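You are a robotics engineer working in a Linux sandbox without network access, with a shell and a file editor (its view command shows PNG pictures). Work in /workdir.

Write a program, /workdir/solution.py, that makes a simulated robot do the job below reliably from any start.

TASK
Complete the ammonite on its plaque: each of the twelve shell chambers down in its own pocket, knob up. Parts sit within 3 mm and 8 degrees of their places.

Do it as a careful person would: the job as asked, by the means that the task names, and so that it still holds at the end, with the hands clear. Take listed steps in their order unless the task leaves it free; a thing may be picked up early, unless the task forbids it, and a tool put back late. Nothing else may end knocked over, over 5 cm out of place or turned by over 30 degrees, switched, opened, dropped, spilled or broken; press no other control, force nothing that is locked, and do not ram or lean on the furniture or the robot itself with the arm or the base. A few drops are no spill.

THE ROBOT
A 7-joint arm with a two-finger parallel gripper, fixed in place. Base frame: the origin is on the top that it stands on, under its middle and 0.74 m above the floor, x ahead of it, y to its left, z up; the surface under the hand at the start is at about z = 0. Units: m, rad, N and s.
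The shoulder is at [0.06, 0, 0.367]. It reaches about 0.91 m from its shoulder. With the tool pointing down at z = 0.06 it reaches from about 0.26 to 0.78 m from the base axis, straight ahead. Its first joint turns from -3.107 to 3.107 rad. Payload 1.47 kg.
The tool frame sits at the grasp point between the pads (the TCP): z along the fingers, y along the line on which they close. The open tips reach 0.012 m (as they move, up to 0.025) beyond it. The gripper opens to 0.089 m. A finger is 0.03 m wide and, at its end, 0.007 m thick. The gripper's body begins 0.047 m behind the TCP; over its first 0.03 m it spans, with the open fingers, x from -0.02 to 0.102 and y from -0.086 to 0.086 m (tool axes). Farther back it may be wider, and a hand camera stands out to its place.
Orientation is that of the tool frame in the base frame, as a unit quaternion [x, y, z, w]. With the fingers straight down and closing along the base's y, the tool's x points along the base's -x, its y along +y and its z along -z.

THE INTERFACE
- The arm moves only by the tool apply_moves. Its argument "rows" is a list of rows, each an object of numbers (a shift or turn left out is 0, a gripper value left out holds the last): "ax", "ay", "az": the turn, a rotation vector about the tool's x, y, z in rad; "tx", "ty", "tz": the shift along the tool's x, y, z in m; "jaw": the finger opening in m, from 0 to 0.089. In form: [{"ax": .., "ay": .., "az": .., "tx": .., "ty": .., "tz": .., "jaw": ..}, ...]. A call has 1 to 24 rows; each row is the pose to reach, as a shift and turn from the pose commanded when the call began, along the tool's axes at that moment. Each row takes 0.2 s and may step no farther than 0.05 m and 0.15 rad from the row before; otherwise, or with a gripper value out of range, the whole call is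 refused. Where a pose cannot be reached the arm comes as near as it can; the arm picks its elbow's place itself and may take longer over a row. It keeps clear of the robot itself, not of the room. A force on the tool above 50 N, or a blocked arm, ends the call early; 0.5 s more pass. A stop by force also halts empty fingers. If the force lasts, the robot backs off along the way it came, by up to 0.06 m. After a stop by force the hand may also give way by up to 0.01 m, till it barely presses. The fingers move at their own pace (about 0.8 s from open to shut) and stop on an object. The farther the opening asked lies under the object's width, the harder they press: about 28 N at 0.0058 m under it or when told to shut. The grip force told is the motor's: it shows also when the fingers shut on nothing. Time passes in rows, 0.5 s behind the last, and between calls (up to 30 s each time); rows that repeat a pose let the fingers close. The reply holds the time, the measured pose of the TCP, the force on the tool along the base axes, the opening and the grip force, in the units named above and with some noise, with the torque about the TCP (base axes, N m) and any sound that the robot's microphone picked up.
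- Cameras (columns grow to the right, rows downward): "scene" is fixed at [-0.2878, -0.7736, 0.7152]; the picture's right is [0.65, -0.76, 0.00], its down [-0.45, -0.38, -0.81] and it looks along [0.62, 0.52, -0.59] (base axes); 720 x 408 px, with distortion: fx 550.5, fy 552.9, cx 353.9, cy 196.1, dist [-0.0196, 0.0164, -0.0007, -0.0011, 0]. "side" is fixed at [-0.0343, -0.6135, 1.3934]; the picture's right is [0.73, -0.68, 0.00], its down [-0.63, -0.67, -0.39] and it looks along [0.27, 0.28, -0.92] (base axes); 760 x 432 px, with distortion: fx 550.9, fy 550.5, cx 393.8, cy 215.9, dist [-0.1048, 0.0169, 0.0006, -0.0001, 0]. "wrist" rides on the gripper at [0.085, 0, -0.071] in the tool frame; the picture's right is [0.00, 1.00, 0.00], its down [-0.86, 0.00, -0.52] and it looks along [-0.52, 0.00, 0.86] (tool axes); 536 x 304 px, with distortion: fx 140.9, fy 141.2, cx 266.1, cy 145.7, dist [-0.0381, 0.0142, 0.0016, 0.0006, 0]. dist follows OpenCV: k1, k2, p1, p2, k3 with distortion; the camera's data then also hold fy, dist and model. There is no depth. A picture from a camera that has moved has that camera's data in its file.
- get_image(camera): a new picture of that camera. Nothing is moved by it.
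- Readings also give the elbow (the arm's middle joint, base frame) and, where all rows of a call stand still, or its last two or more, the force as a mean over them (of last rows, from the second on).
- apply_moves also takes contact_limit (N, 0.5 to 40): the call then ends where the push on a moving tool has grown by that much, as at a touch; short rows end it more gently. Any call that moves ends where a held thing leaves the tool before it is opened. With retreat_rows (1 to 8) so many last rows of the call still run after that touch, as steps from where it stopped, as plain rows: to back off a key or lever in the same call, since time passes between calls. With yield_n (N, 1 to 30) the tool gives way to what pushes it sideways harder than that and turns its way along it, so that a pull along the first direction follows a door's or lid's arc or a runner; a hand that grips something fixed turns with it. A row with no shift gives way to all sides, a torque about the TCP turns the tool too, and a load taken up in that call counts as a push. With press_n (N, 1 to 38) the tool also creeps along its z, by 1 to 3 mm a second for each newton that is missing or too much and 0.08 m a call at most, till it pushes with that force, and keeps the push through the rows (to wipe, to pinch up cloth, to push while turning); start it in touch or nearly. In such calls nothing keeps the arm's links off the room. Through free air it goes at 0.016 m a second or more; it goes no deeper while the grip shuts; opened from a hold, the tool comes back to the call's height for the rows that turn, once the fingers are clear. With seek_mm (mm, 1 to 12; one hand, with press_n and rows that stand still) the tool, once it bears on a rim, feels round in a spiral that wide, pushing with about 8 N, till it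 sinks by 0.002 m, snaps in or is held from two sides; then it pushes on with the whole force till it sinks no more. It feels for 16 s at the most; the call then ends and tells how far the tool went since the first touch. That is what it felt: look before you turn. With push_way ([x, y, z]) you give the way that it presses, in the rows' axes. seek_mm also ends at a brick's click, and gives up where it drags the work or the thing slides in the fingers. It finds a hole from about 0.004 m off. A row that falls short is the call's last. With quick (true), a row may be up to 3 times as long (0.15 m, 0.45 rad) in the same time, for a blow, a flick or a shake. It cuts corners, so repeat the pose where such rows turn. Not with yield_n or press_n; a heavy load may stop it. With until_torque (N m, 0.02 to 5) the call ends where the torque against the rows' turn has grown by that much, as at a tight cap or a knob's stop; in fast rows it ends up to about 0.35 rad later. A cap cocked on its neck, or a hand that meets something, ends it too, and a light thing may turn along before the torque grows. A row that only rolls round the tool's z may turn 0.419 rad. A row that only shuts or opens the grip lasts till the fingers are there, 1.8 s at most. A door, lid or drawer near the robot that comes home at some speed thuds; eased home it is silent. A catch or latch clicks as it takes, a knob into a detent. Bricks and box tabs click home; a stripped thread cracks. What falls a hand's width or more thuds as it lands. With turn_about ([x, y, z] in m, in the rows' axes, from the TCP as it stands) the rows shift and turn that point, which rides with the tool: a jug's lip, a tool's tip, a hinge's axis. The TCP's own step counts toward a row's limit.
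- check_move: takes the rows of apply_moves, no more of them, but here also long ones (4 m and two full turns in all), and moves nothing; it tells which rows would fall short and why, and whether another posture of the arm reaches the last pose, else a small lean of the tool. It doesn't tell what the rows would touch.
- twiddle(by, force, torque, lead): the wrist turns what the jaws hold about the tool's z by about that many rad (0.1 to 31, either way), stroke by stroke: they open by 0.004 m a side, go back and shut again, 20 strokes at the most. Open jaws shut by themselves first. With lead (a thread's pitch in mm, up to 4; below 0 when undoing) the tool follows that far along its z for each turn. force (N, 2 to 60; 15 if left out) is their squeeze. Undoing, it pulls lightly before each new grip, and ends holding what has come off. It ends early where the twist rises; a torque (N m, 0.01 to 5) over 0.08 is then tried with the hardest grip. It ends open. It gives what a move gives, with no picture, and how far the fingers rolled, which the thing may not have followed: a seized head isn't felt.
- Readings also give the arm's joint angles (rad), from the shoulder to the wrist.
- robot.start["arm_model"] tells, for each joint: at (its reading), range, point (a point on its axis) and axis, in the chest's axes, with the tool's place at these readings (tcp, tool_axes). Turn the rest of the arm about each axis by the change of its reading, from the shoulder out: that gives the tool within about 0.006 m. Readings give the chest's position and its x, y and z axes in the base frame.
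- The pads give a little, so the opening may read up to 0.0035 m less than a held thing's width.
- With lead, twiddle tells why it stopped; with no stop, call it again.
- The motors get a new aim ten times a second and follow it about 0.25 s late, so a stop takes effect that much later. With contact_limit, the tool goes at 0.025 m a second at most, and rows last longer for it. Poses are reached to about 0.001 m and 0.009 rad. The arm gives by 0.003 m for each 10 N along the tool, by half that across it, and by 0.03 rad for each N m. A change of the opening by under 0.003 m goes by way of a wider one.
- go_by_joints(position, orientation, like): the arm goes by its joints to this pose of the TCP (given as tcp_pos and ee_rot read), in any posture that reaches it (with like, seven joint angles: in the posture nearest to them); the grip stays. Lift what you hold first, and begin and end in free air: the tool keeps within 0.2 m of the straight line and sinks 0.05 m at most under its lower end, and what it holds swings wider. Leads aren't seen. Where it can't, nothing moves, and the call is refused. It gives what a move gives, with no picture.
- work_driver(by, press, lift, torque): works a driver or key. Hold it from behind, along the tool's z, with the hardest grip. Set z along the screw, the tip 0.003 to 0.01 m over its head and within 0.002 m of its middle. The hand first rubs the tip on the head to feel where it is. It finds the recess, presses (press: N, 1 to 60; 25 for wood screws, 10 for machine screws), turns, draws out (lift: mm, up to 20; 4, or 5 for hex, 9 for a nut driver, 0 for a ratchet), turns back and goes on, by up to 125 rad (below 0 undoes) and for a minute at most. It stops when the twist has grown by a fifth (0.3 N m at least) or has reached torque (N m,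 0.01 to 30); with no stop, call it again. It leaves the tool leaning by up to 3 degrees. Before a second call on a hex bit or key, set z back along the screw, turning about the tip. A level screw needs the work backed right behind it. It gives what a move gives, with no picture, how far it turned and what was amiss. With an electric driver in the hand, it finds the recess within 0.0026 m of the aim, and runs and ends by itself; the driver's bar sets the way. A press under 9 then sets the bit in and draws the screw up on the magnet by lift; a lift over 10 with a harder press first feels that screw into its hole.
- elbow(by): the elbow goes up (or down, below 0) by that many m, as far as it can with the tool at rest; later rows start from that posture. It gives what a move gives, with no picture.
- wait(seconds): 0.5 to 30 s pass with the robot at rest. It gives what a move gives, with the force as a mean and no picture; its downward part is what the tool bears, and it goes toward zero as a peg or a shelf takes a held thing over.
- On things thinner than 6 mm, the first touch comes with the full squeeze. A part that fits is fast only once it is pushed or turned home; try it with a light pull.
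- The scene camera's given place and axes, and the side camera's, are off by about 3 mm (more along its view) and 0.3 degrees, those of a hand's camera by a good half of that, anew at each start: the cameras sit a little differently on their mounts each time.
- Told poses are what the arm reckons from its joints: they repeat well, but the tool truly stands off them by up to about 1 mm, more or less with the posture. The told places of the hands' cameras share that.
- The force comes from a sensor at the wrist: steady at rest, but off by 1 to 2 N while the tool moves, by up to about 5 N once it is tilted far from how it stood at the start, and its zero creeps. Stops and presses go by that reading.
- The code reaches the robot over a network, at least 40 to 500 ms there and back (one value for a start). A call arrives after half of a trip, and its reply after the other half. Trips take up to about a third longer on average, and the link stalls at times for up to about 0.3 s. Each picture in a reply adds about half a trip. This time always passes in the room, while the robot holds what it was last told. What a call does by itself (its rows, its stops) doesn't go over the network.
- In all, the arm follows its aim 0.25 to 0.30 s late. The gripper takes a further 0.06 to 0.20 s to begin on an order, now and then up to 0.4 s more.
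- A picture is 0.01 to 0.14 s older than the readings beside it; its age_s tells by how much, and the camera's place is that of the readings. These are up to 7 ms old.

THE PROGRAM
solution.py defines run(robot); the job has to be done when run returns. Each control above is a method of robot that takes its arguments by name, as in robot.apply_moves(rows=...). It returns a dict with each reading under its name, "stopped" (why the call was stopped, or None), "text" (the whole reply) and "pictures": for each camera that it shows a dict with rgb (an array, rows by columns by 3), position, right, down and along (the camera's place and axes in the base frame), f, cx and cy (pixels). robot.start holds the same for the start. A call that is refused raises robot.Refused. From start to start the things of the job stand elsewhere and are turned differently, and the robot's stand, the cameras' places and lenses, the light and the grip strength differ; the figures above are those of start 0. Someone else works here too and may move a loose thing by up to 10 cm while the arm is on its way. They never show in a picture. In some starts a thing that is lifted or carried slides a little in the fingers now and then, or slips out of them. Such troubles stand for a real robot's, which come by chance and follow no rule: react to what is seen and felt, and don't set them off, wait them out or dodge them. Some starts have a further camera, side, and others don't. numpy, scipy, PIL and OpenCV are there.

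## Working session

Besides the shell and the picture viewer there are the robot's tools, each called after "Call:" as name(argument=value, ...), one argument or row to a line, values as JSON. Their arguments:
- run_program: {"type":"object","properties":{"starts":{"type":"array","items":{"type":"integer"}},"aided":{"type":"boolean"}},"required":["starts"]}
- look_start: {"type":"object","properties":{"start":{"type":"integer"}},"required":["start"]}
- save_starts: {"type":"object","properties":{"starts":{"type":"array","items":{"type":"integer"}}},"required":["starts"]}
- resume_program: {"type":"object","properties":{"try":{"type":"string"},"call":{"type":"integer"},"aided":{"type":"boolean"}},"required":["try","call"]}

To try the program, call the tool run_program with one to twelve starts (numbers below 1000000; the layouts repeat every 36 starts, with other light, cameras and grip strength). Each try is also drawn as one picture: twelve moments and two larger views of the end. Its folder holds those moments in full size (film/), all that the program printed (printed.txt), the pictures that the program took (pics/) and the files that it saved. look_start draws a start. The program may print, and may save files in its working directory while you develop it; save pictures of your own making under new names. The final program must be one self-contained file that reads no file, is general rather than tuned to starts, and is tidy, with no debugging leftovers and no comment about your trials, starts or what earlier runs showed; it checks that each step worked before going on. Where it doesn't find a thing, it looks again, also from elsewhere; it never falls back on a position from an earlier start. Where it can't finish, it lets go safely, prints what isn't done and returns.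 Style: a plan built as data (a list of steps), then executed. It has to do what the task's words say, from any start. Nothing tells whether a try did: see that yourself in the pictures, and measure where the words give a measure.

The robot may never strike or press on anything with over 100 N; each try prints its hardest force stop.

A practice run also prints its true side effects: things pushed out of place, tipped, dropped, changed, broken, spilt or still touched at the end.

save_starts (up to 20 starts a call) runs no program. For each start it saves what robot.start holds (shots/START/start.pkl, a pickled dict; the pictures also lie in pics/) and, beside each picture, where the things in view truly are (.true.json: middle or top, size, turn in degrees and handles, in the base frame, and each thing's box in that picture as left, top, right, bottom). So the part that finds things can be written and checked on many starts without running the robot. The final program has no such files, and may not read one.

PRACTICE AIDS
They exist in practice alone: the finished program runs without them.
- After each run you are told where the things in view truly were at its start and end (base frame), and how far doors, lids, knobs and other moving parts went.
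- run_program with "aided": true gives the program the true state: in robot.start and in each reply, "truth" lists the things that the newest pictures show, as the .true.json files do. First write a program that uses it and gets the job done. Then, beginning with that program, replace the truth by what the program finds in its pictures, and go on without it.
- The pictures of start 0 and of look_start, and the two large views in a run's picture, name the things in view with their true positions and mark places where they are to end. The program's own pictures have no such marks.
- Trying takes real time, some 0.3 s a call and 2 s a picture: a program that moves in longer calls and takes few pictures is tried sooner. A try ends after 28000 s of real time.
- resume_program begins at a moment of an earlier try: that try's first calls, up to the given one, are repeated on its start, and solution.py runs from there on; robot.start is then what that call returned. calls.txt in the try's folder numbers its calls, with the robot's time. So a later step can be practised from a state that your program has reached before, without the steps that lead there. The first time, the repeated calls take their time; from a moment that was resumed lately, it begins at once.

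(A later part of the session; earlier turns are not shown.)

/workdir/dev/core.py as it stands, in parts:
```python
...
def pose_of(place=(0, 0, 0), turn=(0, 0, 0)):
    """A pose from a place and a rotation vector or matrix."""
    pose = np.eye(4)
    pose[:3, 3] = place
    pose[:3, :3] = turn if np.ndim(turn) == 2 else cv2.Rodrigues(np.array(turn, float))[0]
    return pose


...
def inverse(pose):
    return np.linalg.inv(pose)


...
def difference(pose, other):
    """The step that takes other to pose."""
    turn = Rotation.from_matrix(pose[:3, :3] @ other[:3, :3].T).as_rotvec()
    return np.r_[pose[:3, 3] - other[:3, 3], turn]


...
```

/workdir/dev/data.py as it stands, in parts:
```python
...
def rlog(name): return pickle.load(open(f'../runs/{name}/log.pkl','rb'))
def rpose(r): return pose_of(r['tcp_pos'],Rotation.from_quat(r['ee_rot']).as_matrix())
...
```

```bash
cd /workdir/dev; cat > t2.py <<'E'
from data import *
L=rlog('010_start0'); last=L[0][2]; D=[]
for i,(n,kw,r) in enumerate(L):
    if isinstance(r,str) or 'tcp_pos' not in r: continue
    if n=='apply_moves' and not r['stopped'] and not last.get('stopped'):
        row=kw['rows'][-1]; c=np.array([row[k] for k in ('tx','ty','tz','ax','ay','az')])
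        d=inverse(rpose(last))@rpose(r); m=np.r_[d[:3,3],Rotation.from_matrix(d[:3,:3]).as_rotvec()]
        if np.abs(c[:3]).max()<0.004 and np.abs(c[3:]).max()<0.02: D.append((i,len(kw['rows']),c*1000,m*1000,r['clock']-last['clock']))
    last=r
for i,n,c,m,t in D[:70]: print(i,n,c,m,'%.1f'%t)
print(L[15][2]['text'])
E
python t2.py
```

```text
15 2 [-0.44 -0.45  0.04 -0.18  0.2   1.16] [-0.3  -1.27 -0.3  -0.   -0.    0.  ] 1.2
16 2 [-0.15  0.82  0.35 -0.18  0.2   1.16] [-0.62  1.48  0.3  -0.02 -0.01 10.19] 1.2
17 2 [ 0.47 -0.66  0.04 -0.16  0.21 -9.03] [  1.01  -0.5    0.1    0.02   0.01 -10.19] 1.1
18 2 [ 0.  0.  0. -0. -0.  0.] [-0.  -0.   0.1 -0.  -0.   0. ] 1.6
25 2 [-0.54 -0.57 -0.16 -3.08 -2.33  0.9 ] [-0.49 -0.7  -1.01  0.02 -0.   -2.83] 1.2
26 2 [-0.05  0.13  0.85 -3.09 -2.33  3.73] [-0.11 -0.2   0.9  -5.72 -5.65  8.45] 1.2
27 2 [ 0.06  0.33 -0.05  2.63  3.32 -4.72] [-0.    0.1   0.1  -1.38 -1.4  -8.49] 1.2
30 2 [-0.05  0.03  0.34 -3.09 -2.33  3.73] [ 0.2  -0.3   0.   -4.3  -4.23  8.46] 1.2
31 2 [-0.24  0.34  0.34  1.21  1.91 -4.73] [-0.21  0.3   1.3  -1.38 -1.4  -8.49] 1.1
32 2 [-0.03  0.04 -0.96  2.58  3.32  3.77] [-0.19  0.   -1.1   5.62  5.65  8.52] 1.2
33 8 [ 0.11  0.04  3.64 -3.04 -2.33 -4.75] [ 0.05 -0.09  3.2  -4.2  -4.24 -8.51] 2.3
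36 2 [-0.25 -0.67 -0.05 -3.04 -2.33 -4.75] [ -0.51  -0.9    0.2  -11.25   0.04  -8.57] 1.2
37 2 [ 0.26  0.23 -0.24  8.22 -2.35  3.8 ] [ 0.51 -0.09 -0.79  9.84 -1.45  8.55] 1.2
38 2 [-0.25  0.33  0.55 -1.63 -0.91 -4.75] [-0.02 -0.2   1.1   0.07  2.82 -8.49] 1.2
39 7 [-0.29  0.53  2.95 -1.68 -3.74  3.74] [-0.64  0.6   2.39 -5.72 -8.48  8.45] 2.2
50 2 [-0.04  0.09 -0.03  0.08  0.76  6.38] [ 0.13 -0.18  0.1  -1.5   1.31  8.47] 1.2
51 2 [-0.17  0.28 -0.13  1.58 -0.55 -2.08] [-0.  0.  0. -0.  0.  0.] 1.2
52 2 [-0.17  0.28 -0.13  1.58 -0.55 -2.08] [-0.01  0.1   0.   -0.    0.    0.  ] 1.2
53 2 [-0.  0.  0. -0.  0.  0.] [ 0.   -0.    0.1   1.5  -1.31 -8.47] 1.6
61 2 [ 0.27  0.21  0.14 -0.22 -0.11 -1.26] [-0.13  0.06 -0.1  -1.15 -1.63 -0.  ] 1.3
62 2 [ 0.4   0.15  0.24  0.93  1.52 -1.26] [ 1.05 -0.26  0.2   0.   -0.   -0.  ] 1.2
63 2 [-0.65  0.41  0.04  0.93  1.52 -1.26] [-0.85  1.19  0.    0.   -0.   -0.  ] 1.2
64 8 [ 0.19 -0.78  3.53  0.93  1.52 -1.26] [-0.06 -0.45  3.5   1.16  1.64 -7.21] 2.3
67 2 [ 0.14  0.16 -0.06 -2.04 -6.17 -6.84] [  0.59   0.74   0.2   -4.12  -9.32 -10.01] 1.2
68 2 [-0.44 -0.58 -0.27  2.08  3.15  3.17] [-0.41 -1.21 -1.    0.   -0.    1.64] 1.3
69 2 [-0.03  0.63  0.74  2.08  3.15  1.53] [-0.34  1.25  1.4  13.44  5.19  7.21] 1.2
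70 7 [  0.3   -0.6    2.84 -11.36  -2.04  -5.69] [ -0.09  -0.96   2.41 -12.29  -3.56  -7.21] 2.1
83 2 [ 0.13 -0.35  0.31  1.26  0.12  0.4 ] [ 0.07 -0.   -0.12  0.18  0.18  1.39] 1.2
84 2 [ 0.06 -0.35  0.43  1.08 -0.07 -0.99] [ 0.25 -0.1   0.56  0.    0.    0.  ] 1.2
85 2 [-0.19 -0.24 -0.12  1.08 -0.07 -0.99] [-0.83 -0.89  0.43 -0.18 -0.18 -1.39] 1.1
86 2 [ 0.  0.  0. -0. -0.  0.] [ 0.03  0.2   0.1   4.2  -1.43 -0.54] 1.6
98 2 [-0.4  -0.09  0.48  2.32 -1.5   4.04] [-0.83 -0.31  0.33  2.04 -1.8   8.74] 1.1
99 2 [ 0.44  0.22  0.15  0.28  0.3  -4.7 ] [ 0.96  0.52 -0.05  0.    0.    0.  ] 1.2
100 2 [-0.52 -0.3   0.2   0.28  0.3  -4.7 ] [-1.11 -0.61  0.3  -2.04  1.8  -8.74] 1.2
103 2 [ 0.72 -0.03  0.24  2.08 -1.38  2.25] [ 1.12  0.26 -0.1  -0.    0.    0.  ] 1.1
104 2 [-0.4  -0.29  0.33  2.08 -1.38  2.25] [-0.03 -0.26  1.15  3.67 -9.81  8.49] 1.2
105 2 [-0.38 -0.03 -0.81 -1.58  8.42 -6.24] [-0.36 -0.07 -1.04 -3.67  9.81 -8.49] 1.2
108 2 [-0.1   0.31 -0.39  2.08 -1.38  2.25] [-0.2  -0.13 -0.78  2.04 -1.81  8.74] 1.2
109 2 [ 0.1   0.45  0.39  0.04  0.42 -6.49] [-0.15  1.19  0.16 -2.04  1.81 -8.74] 1.2
110 2 [ 0.26 -0.74  0.23  2.08 -1.38  2.25] [ 0.32 -0.89  0.01 -0.    0.    0.  ] 1.1
111 8 [ 0.86  0.12  3.6   2.08 -1.38  2.25] [ 1.69  0.16  4.1  10.49 -8.17 -1.44] 2.4
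114 2 [-0.07  0.2   0.18  3.75 -0.77  1.16] [ 0.13 -0.06  0.17  9.79  2.48 -1.3 ] 1.2
115 2 [-0.2   0.26  0.01 -6.05 -3.24  2.47] [ 0.06  1.    0.09 -7.77 -1.74  2.85] 1.2
116 2 [-0.27 -0.74 -0.09  1.72 -1.5  -0.39] [ -0.94  -1.16   0.14   2.35 -10.04  -1.23] 1.2
119 2 [ 0.46  0.42 -0.26  1.96 -1.62  1.4 ] [ 0.75  0.25 -0.93 -0.    0.   -0.  ] 1.2
120 2 [-0.29  0.17  0.66  1.96 -1.62  1.4 ] [ 0.19  0.33  1.09  2.93 -8.39  9.55] 1.2
121 2 [-0.48 -0.17 -0.42 -0.97  6.76 -8.16] [ -0.99   0.08  -0.86   5.08   9.97 -10.65] 1.1
122 8 [ 1.42 -0.24  3.82 -6.05 -3.24  2.47] [ 1.   -0.16  4.18 -7.77 -1.74  2.85] 2.4
125 2 [-1.04  0.32 -0.06 -0.32  8.63 -0.82] [-1.53  0.04 -0.4  -4.47 13.68 -0.25] 1.2
126 2 [ 0.49  0.28  0.35  4.16 -5.05 -0.56] [ 0.31  1.21  0.97 10.24 -8.14 -4.1 ] 1.2
127 2 [ 0.17 -0.93 -0.61 -6.08  3.09  3.55] [ 0.55 -1.17 -1.29 -9.36  6.36  3.98] 1.1
130 2 [-0.35 -0.24 -0.98 -3.7   5.02  2.85] [-0.5  -0.16 -0.79 -3.56  7.32 -1.34] 1.1
131 2 [ 0.15 -0.08 -0.19 -0.16 -2.3   4.18] [0.15 0.15 0.06 2.98 0.84 8.62] 1.2
132 2 [-0.   -0.23 -0.25 -3.15 -3.14 -4.44] [-0.21 -1.12 -1.09 -8.94 -8.65  3.  ] 1.2
169 2 [-0.2  -0.59 -0.26  0.52  0.34 -0.57] [-0.41 -0.91 -0.2   0.   -0.    0.  ] 1.2
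170 2 [ 0.21  0.33 -0.06  0.52  0.34 -0.57] [-0.06 -0.22 -0.8   0.   -0.    0.  ] 1.2
171 2 [ 0.26  0.54  0.74  0.52  0.34 -0.57] [ 0.66  1.17  1.    0.   -0.    0.  ] 1.1
172 2 [ 0.  0.  0.  0. -0.  0.] [ 0.  0.  0.  0. -0.  0.] 1.6
182 2 [ 0.39 -0.78 -0.41  2.09  4.22  0.27] [ 0.74 -0.95  0.09  7.69  6.39 -0.05] 1.3
183 2 [-0.35  0.17 -0.5  -5.6  -2.17  0.32] [-0.14 -0.18 -1.1  -6.41 -7.93  0.05] 1.2
184 2 [-0.2   0.35  0.6   0.82  5.76  0.28] [ 0.06  0.19  1.1   1.3  14.08  0.  ] 1.2
185 7 [-0.24  0.15  2.99 -0.49 -8.33  0.28] [ -1.03  -0.11   2.2   -2.58 -12.55   0.  ] 2.2
188 2 [ 0.4  -0.16  0.2  -0.49 -8.33  0.28] [  0.73  -0.44   0.5    0.24 -12.81  -0.  ] 1.2
189 2 [-0.34  0.28 -0.29 -0.72  4.48  0.29] [-0.  0.  0. -0.  0.  0.] 1.1
190 2 [-0.34  0.28 -0.29 -0.72  4.48  0.29] [-0.93  0.58 -1.19 -0.24 12.81  0.  ] 1.2
194 2 [-0.62 -0.29  0.29 -1.81 -6.79 -8.15] [ -1.01  -0.51   1.1   -3.92 -10.99  -9.97] 1.2
195 2 [ 0.38  0.23 -0.82  2.1   4.21  1.81] [ 0.81  0.66 -1.31  0.    0.    0.  ] 1.2
196 2 [-0.44 -0.44  0.49  2.1   4.21  1.81] [-0.54 -1.32  0.6   8.98  4.85  1.48] 1.1
199 2 [ 0.45  0.11 -0.01 -0.72  4.48  0.29] [ 0.56  0.81  0.09  2.58 12.55 -0.02] 1.1
200 2 [-0.11 -0.7  -0.1  -3.3  -8.06  0.3 ] [ -0.2   -1.59  -1.2   -4.12 -13.82   0.02] 1.2
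clock: 21.3
tcp_pos: [0.4924, -0.4922, 0.0372]
ee_rot: [-0.167, 0.986, 0.001, -0.002]
wrist_force: [-0.4, 0.1, 0.1]
torque: [-0.03, -0.05, 0.0]
gripper_width: 0.03
grip_force: 0.0
joint angles: [-0.653, 1.077, -0.284, 1.281, 0.337, 0.834, 1.784]
elbow: [0.275, -0.1831, 0.4619]
joints allow a turn about the tool's z of: [1.396, -5.411]
chest position: [-0.0001, -0.0001, 0.3669]
chest axes: [[1.0, 0.0, 0.0], [0.0, 1.0, 0.0], [0.0, 0.0, 1.0]]
```

```bash
cd /workdir/dev; cat > t2.py <<'E'
from data import *
np.set_printoptions(precision=1)
L=rlog('010_start0'); last=L[0][2]; D=[]
for i,(n,kw,r) in enumerate(L[:135]):
    if isinstance(r,str) or 'tcp_pos' not in r: continue
    if n=='apply_moves':
        row=kw['rows'][-1]; c=np.array([row[k] for k in ('tx','ty','tz','ax','ay','az')])
        cb=np.r_[rpose(last)[:3,:3]@c[:3],rpose(last)[:3,:3]@c[3:]]
        if np.abs(c[:3]).max()<0.004 and i<70: print(i,'cmd',cb*1000,'pos',np.array(r['tcp_pos'])*1000,'dJ',np.round((np.array(r['joint angles'])-last['joint angles'])*1000).astype(int),r['ee_rot'],'S' if r['stopped'] else '')
    last=r
E
python t2.py
```

```text
5 cmd [   0.8   -0.2   -0.4    1.2    2.  1048.2] pos [ 284.2 -201.1  110.2] dJ [   31     5   -29    -3     7     0 -1052] [-0.367, 0.93, 0.0, 0.001] 
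8 cmd [  -0.2    0.1   -0.2   -1.3    0.9 1049.5] pos [ 284.1 -201.2  109.9] dJ [   26     2   -27    -2     0     3 -1051] [0.784, -0.621, -0.001, -0.001] 
15 cmd [ 0.6 -0.3 -0.   0.1  0.2 -1.2] pos [ 492.4 -492.2   37.2] dJ [-2  4  0 -7 -2  3  0] [-0.167, 0.986, 0.001, -0.002] 
16 cmd [-0.1  0.8 -0.3  0.1  0.2 -1.2] pos [ 492.5 -490.6   36.9] dJ [ 4 -4 -2  9  3 -5  8] [-0.162, 0.987, 0.001, -0.002] 
17 cmd [-0.2 -0.8 -0.   0.1  0.2  9. ] pos [ 491.7 -491.4   36.8] dJ [ -2   0   2   0  -1   0 -10] [-0.167, 0.986, 0.001, -0.002] 
18 cmd [ 0.  0.  0.  0. -0. -0.] pos [ 491.7 -491.4   36.7] dJ [0 0 0 0 0 0 0] [-0.167, 0.986, 0.001, -0.002] 
25 cmd [ 0.6  0.5  0.2  2.3  3.1 -0.9] pos [ 293.2 -178.8   70.8] dJ [ 5 -5 -4  0 -4  5  5] [-0.707, 0.707, -0.006, -0.004] 
26 cmd [-0.1  0.  -0.8  2.3  3.  -3.8] pos [ 293.4 -178.7   69.9] dJ [-5  7  5 -9  9 11  0] [-0.704, 0.71, -0.002, -0.004] 
27 cmd [-0.3 -0.1  0.1 -3.3 -2.6  4.8] pos [ 293.3 -178.7   69.8] dJ [-2  0  2  0 -2  0 -7] [-0.707, 0.707, -0.001, -0.004] 
28 cmd [-0.2 -0.1 -3.3 -4.7 -4.  -3.7] pos [ 292.8 -178.9   66.6] dJ [ -5  14   9   5   7 -30  -5] [0.707, -0.707, 0.006, 0.004] S
29 cmd [ 0.3 -0.5  3.4  2.3  3.  -3.8] pos [ 293.1 -179.4   70.3] dJ [ 10 -18 -16   2 -10  18   7] [0.707, -0.707, 0.006, 0.004] 
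30 cmd [-0.   0.  -0.3  2.3  3.  -3.8] pos [ 293.4 -179.6   70.3] dJ [-2  2  4 -7  5 14  2] [-0.704, 0.71, -0.003, -0.004] 
31 cmd [-0.3  0.2 -0.3 -1.9 -1.1  4.7] pos [ 293.1 -179.4   69. ] dJ [ -5   5   5   0   3  -7 -11] [0.707, -0.707, 0.002, 0.004] 
32 cmd [-0.   0.   1.  -3.3 -2.6 -3.7] pos [ 293.1 -179.2   70.1] dJ [  9  -5  -9   7  -3 -11  14] [-0.704, 0.71, -0.006, -0.004] 
33 cmd [-0.  -0.2 -3.6  2.3  3.1  4.7] pos [ 293.2 -179.3   66.9] dJ [-16  16  18  -9  10   0 -19] [-0.707, 0.707, -0.003, -0.004] 
35 cmd [-0.1  1.1  3.1 -1.9 -1.2 -3.7] pos [ 292.4 -178.4   69.9] dJ [ 16 -19 -16  13  -8  -2  19] [-0.704, 0.71, -0.006, -0.004] 
36 cmd [0.7 0.2 0.  2.3 3.1 4.7] pos [ 293.3 -177.9   69.7] dJ [ 30   4 -26  -9 -28  18  21] [-0.707, 0.707, -0.002, -0.008] 
37 cmd [-0.2 -0.3  0.2  2.3 -8.3 -3.7] pos [ 293.4 -178.4   70.5] dJ [-21  -4  21   5  26 -11 -17] [-0.704, 0.71, -0.005, -0.004] 
38 cmd [-0.3  0.2 -0.6  0.9  1.7  4.7] pos [ 293.6 -178.4   69.4] dJ [ -7   5   5  -2   2  -3 -11] [-0.707, 0.707, -0.006, -0.005] 
39 cmd [-0.5  0.2 -3.   3.7  1.6 -3.8] pos [ 293.  -177.8   67. ] dJ [-9 11 10 -5 12  2 -2] [-0.704, 0.71, -0.001, -0.004] 
41 cmd [-0.  0. -0. -0.  0.  0.] pos [ 292.1 -178.    59.7] dJ [-2 -1  2  3 -4 -2 -7] [0.708, -0.706, 0.004, 0.004] 
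50 cmd [ 0.1 -0.   0.   0.7  0.2 -6.4] pos [350.9  60.2  45.8] dJ [1 0 0 0 3 0 7] [0.658, 0.753, 0.0, 0.001] 
51 cmd [ 0.3 -0.1  0.1 -0.8  1.5  2.1] pos [350.9  60.2  45.8] dJ [0 0 0 0 0 0 0] [0.658, 0.753, 0.0, 0.001] 
52 cmd [ 0.3 -0.1  0.1 -0.8  1.5  2.1] pos [351.   60.2  45.8] dJ [0 0 0 0 0 0 0] [0.658, 0.753, 0.0, 0.001] 
53 cmd [ 0. -0.  0.  0. -0. -0.] pos [351.   60.2  45.7] dJ [-1  2  0 -1 -3  0 -7] [0.655, 0.756, -0.001, 0.001] 
61 cmd [-0.1 -0.3 -0.1  0.   0.3  1.3] pos [ 268.6 -166.9   70.1] dJ [ 0 -2  0  0  0  0  0] [0.817, -0.577, 0.0, 0.001] 
62 cmd [-0.  -0.4 -0.2 -1.1 -1.4  1.3] pos [ 269.2 -167.8   69.9] dJ [ 0  3 -2 -4  0  2  0] [0.817, -0.577, 0.0, 0.001] 
63 cmd [-0.6  0.5 -0.  -1.1 -1.4  1.3] pos [ 267.8 -167.4   69.9] dJ [-2 -1  0  5  0 -4 -4] [0.817, -0.577, 0.0, 0.001] 
64 cmd [ 0.8  0.1 -3.5 -1.1 -1.4  1.3] pos [ 268.2 -167.2   66.4] dJ [ 18  19 -21  -5 -21 -15   9] [0.819, -0.574, 0.001, 0.001] 
67 cmd [-0.1 -0.2  0.1  5.1  4.   6.8] pos [ 268.4 -168.5   69.6] dJ [-22   0  21  -7  16  14 -26] [0.818, -0.575, -0.001, 0.001] 
68 cmd [ 0.4  0.6  0.3 -2.3 -3.  -3.2] pos [ 269.4 -167.7   70.6] dJ [ 0 -5  5  2  5  3  2] [0.818, -0.576, -0.001, 0.001] 
69 cmd [-0.6 -0.2 -0.7 -2.3 -3.  -1.5] pos [ 268.1 -167.8   69.2] dJ [-20   7  14   9  20 -26 -16] [0.816, -0.579, 0.005, -0.003] 
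```

```bash
cd /workdir/dev; cat > t2.py <<'E'
from data import *
np.set_printoptions(precision=2)
L=rlog('010_start0')
R=[r for n,kw,r in L if n=='apply_moves' and not r['stopped'] and kw['rows'][-1]==kw['rows'][-min(2,len(kw['rows']))]]
print(len(R))
P=np.array([rpose(r) for r in R])
def per(v,lo,hi):
    f=np.linspace(1/hi,1/lo,200000); v=np.unique(v); a=np.concatenate([np.abs(np.exp(2j*np.pi*np.outer(g,v)).mean(1)) for g in np.array_split(f,40)]); k=a.argmax(); return round(1/f[k],4),round(a[k],2)
for back in (0,0.172,0.15):
  X=P[:,:3,3]-back*P[:,:3,2]
  print(back,[per(X[:,a]*1000,0.45,3) for a in range(3)])
E=Rotation.from_matrix(P[:,:3,:3]).as_euler('xyz')
print([per(E[:,a]*1000,4.5,20) for a in range(3)])
E=Rotation.from_matrix(P[:,:3,:3]).as_rotvec()
print([per(E[:,a]*1000,4.5,20) for a in range(3)])
J=np.array([r['joint angles'] for r in R]); print([per(J[:,a]*1000,2.2,20) for a in range(7)])
Q=np.array([r['ee_rot'] for r in R]); print([per(Q[:,a]*1000,2.2,20) for a in range(4)])
print([sorted(set(np.round(Q[:,a]*1000).astype(int))) for a in (2,3)])
E
python t2.py
```

```text
425
0 [(np.float64(2.9089), np.float64(0.15)), (np.float64(2.7611), np.float64(0.18)), (np.float64(2.985), np.float64(0.16))]
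0.172 [(np.float64(0.5805), np.float64(0.13)), (np.float64(0.7534), np.float64(0.13)), (np.float64(2.9778), np.float64(0.29))]
0.15 [(np.float64(0.9664), np.float64(0.14)), (np.float64(0.4765), np.float64(0.15)), (np.float64(2.9803), np.float64(0.2))]
[(np.float64(19.9883), np.float64(0.65)), (np.float64(5.7381), np.float64(0.19)), (np.float64(8.8793), np.float64(0.31))]
[(np.float64(6.0629), np.float64(0.19)), (np.float64(8.4472), np.float64(0.22)), (np.float64(5.12), np.float64(0.28))]
[(np.float64(2.3415), np.float64(0.56)), (np.float64(2.3419), np.float64(0.57)), (np.float64(2.3425), np.float64(0.54)), (np.float64(2.3416), np.float64(0.52)), (np.float64(2.3418), np.float64(0.52)), (np.float64(2.3416), np.float64(0.53)), (np.float64(2.3416), np.float64(0.56))]
[(np.float64(17.4785), np.float64(0.22)), (np.float64(16.4262), np.float64(0.23)), (np.float64(19.4853), np.float64(0.38)), (np.float64(14.8726), np.float64(0.36))]
[[np.int64(-258), np.int64(-257), np.int64(-254), np.int64(-206), np.int64(-128), np.int64(-127), np.int64(-124), np.int64(-123), np.int64(-122), np.int64(-121), np.int64(-119), np.int64(-118), np.int64(-116), np.int64(-115), np.int64(-103), np.int64(-102), np.int64(-101), np.int64(-100), np.int64(-99), np.int64(-97), np.int64(-7), np.int64(-6), np.int64(-5), np.int64(-4), np.int64(-3), np.int64(-2), np.int64(-1), np.int64(0), np.int64(1), np.int64(2), np.int64(3), np.int64(4), np.int64(5), np.int64(6), np.int64(14), np.int64(15), np.int64(89), np.int64(90)], [np.int64(-158), np.int64(-91), np.int64(-89), np.int64(-88), np.int64(-86), np.int64(-85), np.int64(-84), np.int64(-28), np.int64(-27), np.int64(-14), np.int64(-13), np.int64(-9), np.int64(-8), np.int64(-6), np.int64(-5), np.int64(-4), np.int64(-3), np.int64(-2), np.int64(-1), np.int64(0), np.int64(1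), np.int64(2), np.int64(3), np.int64(4), np.int64(5), np.int64(6), np.int64(7), np.int64(33), np.int64(34), np.int64(36), np.int64(37), np.int64(57), np.int64(58), np.int64(60), np.int64(61), np.int64(62), np.int64(63), np.int64(64), np.int64(92), np.int64(94)]]
```

```bash
cd /workdir/dev; cat > t2.py <<'E'
from data import *
np.set_printoptions(precision=2)
L=rlog('010_start0')
R=[r for n,kw,r in L if n=='apply_moves' and not r['stopped'] and kw['rows'][-1]==kw['rows'][-min(2,len(kw['rows']))]]
P=np.array([rpose(r) for r in R])
for a in range(3): print(np.bincount((np.round(P[:,a,3]*1e4).astype(int))%10))
# commanded pose tracked between resets
C=None; E=[]; seg=[]
last=L[0][2]; C=rpose(last)
for i,(n,kw,r) in enumerate(L):
    if isinstance(r,str) or 'tcp_pos' not in r or i==0: continue
    if n=='apply_moves' and not r['stopped']:
        row=kw['rows'][-1]; c=np.array([row[k] for k in ('tx','ty','tz','ax','ay','az')])
        C=C@pose_of(c[:3],c[3:]); e=difference(rpose(r),C)*1000
        if i<135: print(i,len(kw['rows']),'e',e,'C',C[:3,3]*1000)
    else: C=rpose(r); print('reset') if i<135 else 0
E
python t2.py
```

```text
[34 50 52 42 57 38 30 39 40 43]
[30 39 48 57 40 38 55 36 44 38]
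[41 34 34 45 49 37 37 43 57 48]
2 9 e [-0.73  0.09  0.33 -2.5  -2.06 -1.72] C [ 283.93 -200.89  110.07]
5 10 e [-0.53 -0.01  0.54 -2.11 -3.36 -1.08] C [ 284.73 -201.09  109.66]
8 10 e [-0.42 -0.21  0.44  0.21 -2.92 -0.48] C [ 284.52 -200.99  109.46]
11 14 e [-0.25  0.08 -0.36  0.55  0.65  0.77] C [ 493.45 -490.08   83.26]
13 2 e [ 0.16 -0.1  -0.22  0.56  0.65  2.74] C [ 492.64 -491.5    59.22]
14 8 e [-0.42  0.19 -0.17  0.46  0.4   3.9 ] C [ 492.12 -491.29   37.07]
15 2 e [-0.29 -0.63  0.17  0.36  0.16  5.06] C [ 492.69 -491.57   37.03]
16 2 e [-0.06  0.14  0.21  0.24 -0.08 -3.98] C [ 492.56 -490.74   36.69]
17 2 e [-0.63  0.12  0.16  0.14 -0.32 -2.82] C [ 492.33 -491.52   36.64]
18 2 e [-0.63  0.12  0.06  0.14 -0.32 -2.82] C [ 492.33 -491.52   36.64]
19 7 e [-0.91  0.19  0.09  0.14 -0.32 -2.82] C [ 492.61 -491.59   96.81]
22 12 e [-0.33  0.25  0.11  6.35  4.04 -0.09] C [ 293.33 -179.75   96.89]
24 4 e [-0.91 -0.21 -0.05  0.92 -2.63 -0.12] C [ 293.41 -179.09   69.85]
25 2 e [-0.78 -0.25  0.8  -1.41 -5.67  3.65] C [ 293.98 -178.55   70.  ]
26 2 e [-0.44 -0.19  0.75  1.91 -3.12 -1.11] C [ 293.84 -178.51   69.15]
27 2 e [-0.21 -0.14  0.59  6.66  0.91  2.6 ] C [ 293.51 -178.56   69.21]
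reset
29 2 e [ 0.03 -0.04  0.34 -2.34 -3.04  3.77] C [ 293.07 -179.36   69.96]
30 2 e [ 0.37 -0.29  0.68 -0.43 -1.89 -0.98] C [ 293.03 -179.31   69.62]
31 2 e [ 0.4  -0.33 -0.28  2.9   0.72  2.76] C [ 292.7  -179.07   69.28]
32 2 e [ 0.44 -0.17 -0.14  0.56 -2.38 -1.96] C [ 292.66 -179.03   70.24]
33 8 e [ 0.58 -0.11  0.29  2.48 -1.18  1.78] C [ 292.62 -179.19   66.61]
reset
35 2 e [-0.67 -0.24 -0.05 -2.34 -3.09 -4.72] C [ 293.07 -178.16   69.95]
36 2 e [-0.44  0.01 -0.29 -4.67  5.18 -1.  ] C [ 293.74 -177.91   69.99]
37 2 e [-0.11 -0.23  0.26 -5.58  3.51 -5.73] C [ 293.51 -178.17   70.24]
38 2 e [ 0.42 -0.47 -0.28 -9.33  1.87 -1.99] C [ 293.18 -177.93   69.68]
39 7 e [ 0.34 -0.14  0.27 -4.58  5.86 -6.72] C [ 292.66 -177.66   66.73]
reset
41 2 e [-0.5   0.5   0.2  -0.01  0.06  9.9 ] C [ 292.6 -178.5   59.5]
42 5 e [ 0.1   0.3   0.23 -0.01  0.06  9.9 ] C [ 292.6  -178.5    92.97]
45 24 e [-1.29  0.29  0.53  1.12 -4.45  6.84] C [357.09  23.11  85.47]
46 5 e [-1.81  1.07  0.57 -1.7  -4.64  4.5 ] C [352.31  59.73  84.13]
48 1 e [-1.13  0.44  0.35 -1.71 -4.64  1.67] C [352.93  59.06  67.35]
49 8 e [-1.12  0.43  0.31 -2.44 -4.82  8.06] C [352.22  59.67  45.59]
50 2 e [-1.42  0.56  0.18 -1.68 -6.31  5.98] C [352.32  59.64  45.62]
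51 2 e [-1.72  0.69  0.05 -0.93 -7.81  3.9 ] C [352.62  59.51  45.75]
52 2 e [-1.91  0.82 -0.08 -0.18 -9.31  1.82] C [352.91  59.38  45.88]
53 2 e [-1.91  0.82 -0.18 -1.65 -7.99 10.29] C [352.91  59.38  45.88]
54 6 e [-1.51  0.76  0.44 -1.65 -7.99 10.29] C [353.31  59.44  96.96]
57 24 e [-0.14 -0.05 -0.52 -1.95 -5.98  5.92] C [ 274.74 -160.75   96.72]
58 2 e [-0.17  0.03 -0.13 -2.84 -3.19  6.74] C [ 268.87 -167.43   97.23]
60 4 e [ 0.05  0.27  0.01 -3.1  -4.28  5.14] C [ 268.65 -167.27   69.99]
61 2 e [ 0.05  0.69  0.24 -1.98 -2.9   3.88] C [ 268.55 -167.59   69.86]
62 2 e [ 0.66  0.21  0.28 -0.86 -1.52  2.61] C [ 268.54 -168.01   69.62]
63 2 e [-0.13  0.13  0.31  0.26 -0.13  1.35] C [ 267.93 -167.53   69.59]
64 8 e [-0.53  0.26  0.35  0.23 -0.38  7.3 ] C [ 268.73 -167.46   66.05]
reset
66 2 e [ 0.1   0.19 -0.07 -5.13 -4.01 -6.83] C [ 268.8  -167.89   69.87]
67 2 e [-0.29 -0.42 -0.33 -2.86 -0.99 -3.67] C [ 268.69 -168.08   69.93]
68 2 e [ 0.31 -0.24  0.4  -0.59  2.03 -2.14] C [ 269.09 -167.46   70.2 ]
69 2 e [-0.39 -0.15 -0.26  1.33 -9.36 -7.81] C [ 268.49 -167.65   69.46]
70 7 e [-0.16  0.34  0.18  2.45 -7.97 -6.29] C [ 269.16 -167.74   66.62]
reset
72 2 e [-0.6 -0.5  0.1  0.   0.   0. ] C [ 269.  -167.7   59.6]
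73 5 e [-0.1  -0.6   0.36 -2.79 -0.48  0.  ] C [ 269.   -167.7    92.94]
76 13 e [ 0.46 -0.03 -1.07 -7.25  5.13  3.47] C [384.24 -61.37 140.07]
reset
79 5 e [-0.9   0.7   0.19 -3.62 -0.93  3.06] C [270.8  -40.2   87.71]
81 1 e [ 0.01  0.4  -0.17 -3.8  -0.74  1.67] C [271.79 -36.    70.37]
82 8 e [-0.33  0.37  0.14 -3.67  0.37  2.38] C [271.03 -30.07  49.46]
83 2 e [-0.68  0.32  0.57 -3.71  1.66  1.69] C [271.38 -30.12  49.13]
84 2 e [-0.92  0.18  0.4  -3.76  2.96  1.01] C [271.72 -30.08  48.7 ]
85 2 e [-0.27  0.93  0.03 -3.62  4.07  1.72] C [271.97 -29.93  48.87]
86 2 e [-0.47  0.93 -0.07 -2.25 -0.15  1.17] C [271.97 -29.93  48.87]
87 6 e [-0.19  0.64  0.06 -0.84  1.24  1.36] C [271.49 -43.64 100.04]
90 24 e [-0.71  0.18  0.2  -3.67  1.68 -1.54] C [ 301.61 -151.98  219.8 ]
91 17 e [-0.15 -0.1   0.22 -3.67  1.69 -5.1 ] C [ 292.75 -234.8   139.48]
reset
reset
95 4 e [ 0.03 -0.27 -0.46  1.84  2.28  2.03] C [ 242.37 -184.83   99.76]
97 4 e [ 0.37  0.07 -0.1   0.31 -0.    5.91] C [ 242.53 -184.37   73.4 ]
98 2 e [-0.04 -0.09  0.16 -0.84 -1.01  1.45] C [ 242.14 -184.71   73.04]
99 2 e [ 0.55  0.15  0.22 -2.   -2.01 -3.01] C [ 242.55 -184.55   72.78]
100 2 e [-0.07 -0.11  0.27 -1.59 -3.85  1.51] C [ 241.97 -184.79   72.73]
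reset
102 2 e [-0.38 -0.51  0.42  0.17 -1.96  2.73] C [ 242.88 -184.19   72.78]
103 2 e [ 0.14 -0.32  0.63  0.34 -3.91  5.46] C [ 243.26 -183.68   72.37]
104 2 e [ 0.27 -0.23 -0.25 -6.25  1.28 -1.02] C [ 242.73 -183.87   72.15]
105 2 e [ 0.29 -0.13 -0.03 -6.09 -0.69  1.7 ] C [ 242.61 -183.97   73.03]
reset
107 2 e [-0.25  0.19 -0.4   0.17 -1.96  2.73] C [ 242.15 -185.09   73.1 ]
108 2 e [-0.59  0.48 -0.   -1.23 -3.08 -3.52] C [ 242.39 -185.28   73.5 ]
109 2 e [-0.14 -0.14  0.3  -1.06 -5.04 -0.79] C [ 242.74 -185.56   73.1 ]
110 2 e [-0.19  0.05  0.5  -0.88 -7.    1.94] C [ 242.29 -184.95   72.8 ]
111 8 e [ 0.29  0.54 -0.2  -0.44  4.33  3.23] C [ 242.31 -185.14   69.1 ]
reset
113 2 e [-0.08  0.22  0.15 -1.5  -3.05  2.12] C [ 242.98 -185.02   72.95]
114 2 e [-0.16  0.54  0.11  5.1  -0.05  2.91] C [ 243.06 -185.24   72.79]
115 2 e [ 0.57  0.25 -0.04  5.14 -2.37  3.01] C [ 243.13 -185.55   72.84]
116 2 e [-0.21 -0.03 -0.09 -0.97  3.66  3.57] C [ 242.41 -185.27   72.99]
reset
118 2 e [-0.65 -0.14 -0.14  0.29 -2.19  1.88] C [ 242.05 -184.26   72.94]
119 2 e [-0.49  0.33  0.43  0.58 -4.39  3.76] C [ 242.69 -184.13   73.07]
120 2 e [-0.13  0.49 -0.11 -5.41 -1.11 -4.4 ] C [ 242.53 -184.59   72.51]
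121 2 e [-0.18  0.05  0.45  1.17  1.9  -3.59] C [ 242.18 -184.75   73.05]
122 8 e [-0.43 -0.38  0.21  1.23 -0.41 -3.5 ] C [ 242.23 -184.32   68.99]
reset
124 2 e [ 0.34  0.97 -0.34 -6.8   5.31 -0.94] C [ 242.66 -184.77   72.94]
125 2 e [-0.12  0.85  0.12 -5.31 -1.06 -0.36] C [ 242.32 -185.75   73.28]
126 2 e [ 0.42  0.02 -0.42 -3.64  6.23  1.46] C [ 242.78 -185.62   72.82]
127 2 e [ 0.57  0.6   0.14 -3.04  1.64  1.93] C [ 242.23 -184.8    73.36]
128 8 e [ 0.3   0.56  0.6  -2.67 -3.07  0.62] C [ 242.1  -185.36   69.3 ]
129 2 e [ 0.52  0.47 -0.44 -3.66  3.49  2.36] C [ 242.08 -185.07   72.34]
130 2 e [ 0.46  0.27 -0.58 -1.12  2.95  6.37] C [ 241.84 -184.97   73.38]
131 2 e [ 0.59  0.07 -0.83  2.51  2.29  1.29] C [ 241.91 -184.77   73.53]
132 2 e [-0.08  0.68  0.03 -6.56  0.16 -4.41] C [ 241.78 -184.58   73.77]
133 9 e [ 0.15  0.45  0.2  -4.25 -0.49 -2.2 ] C [ 242.45 -185.15   69.4 ]
reset
```

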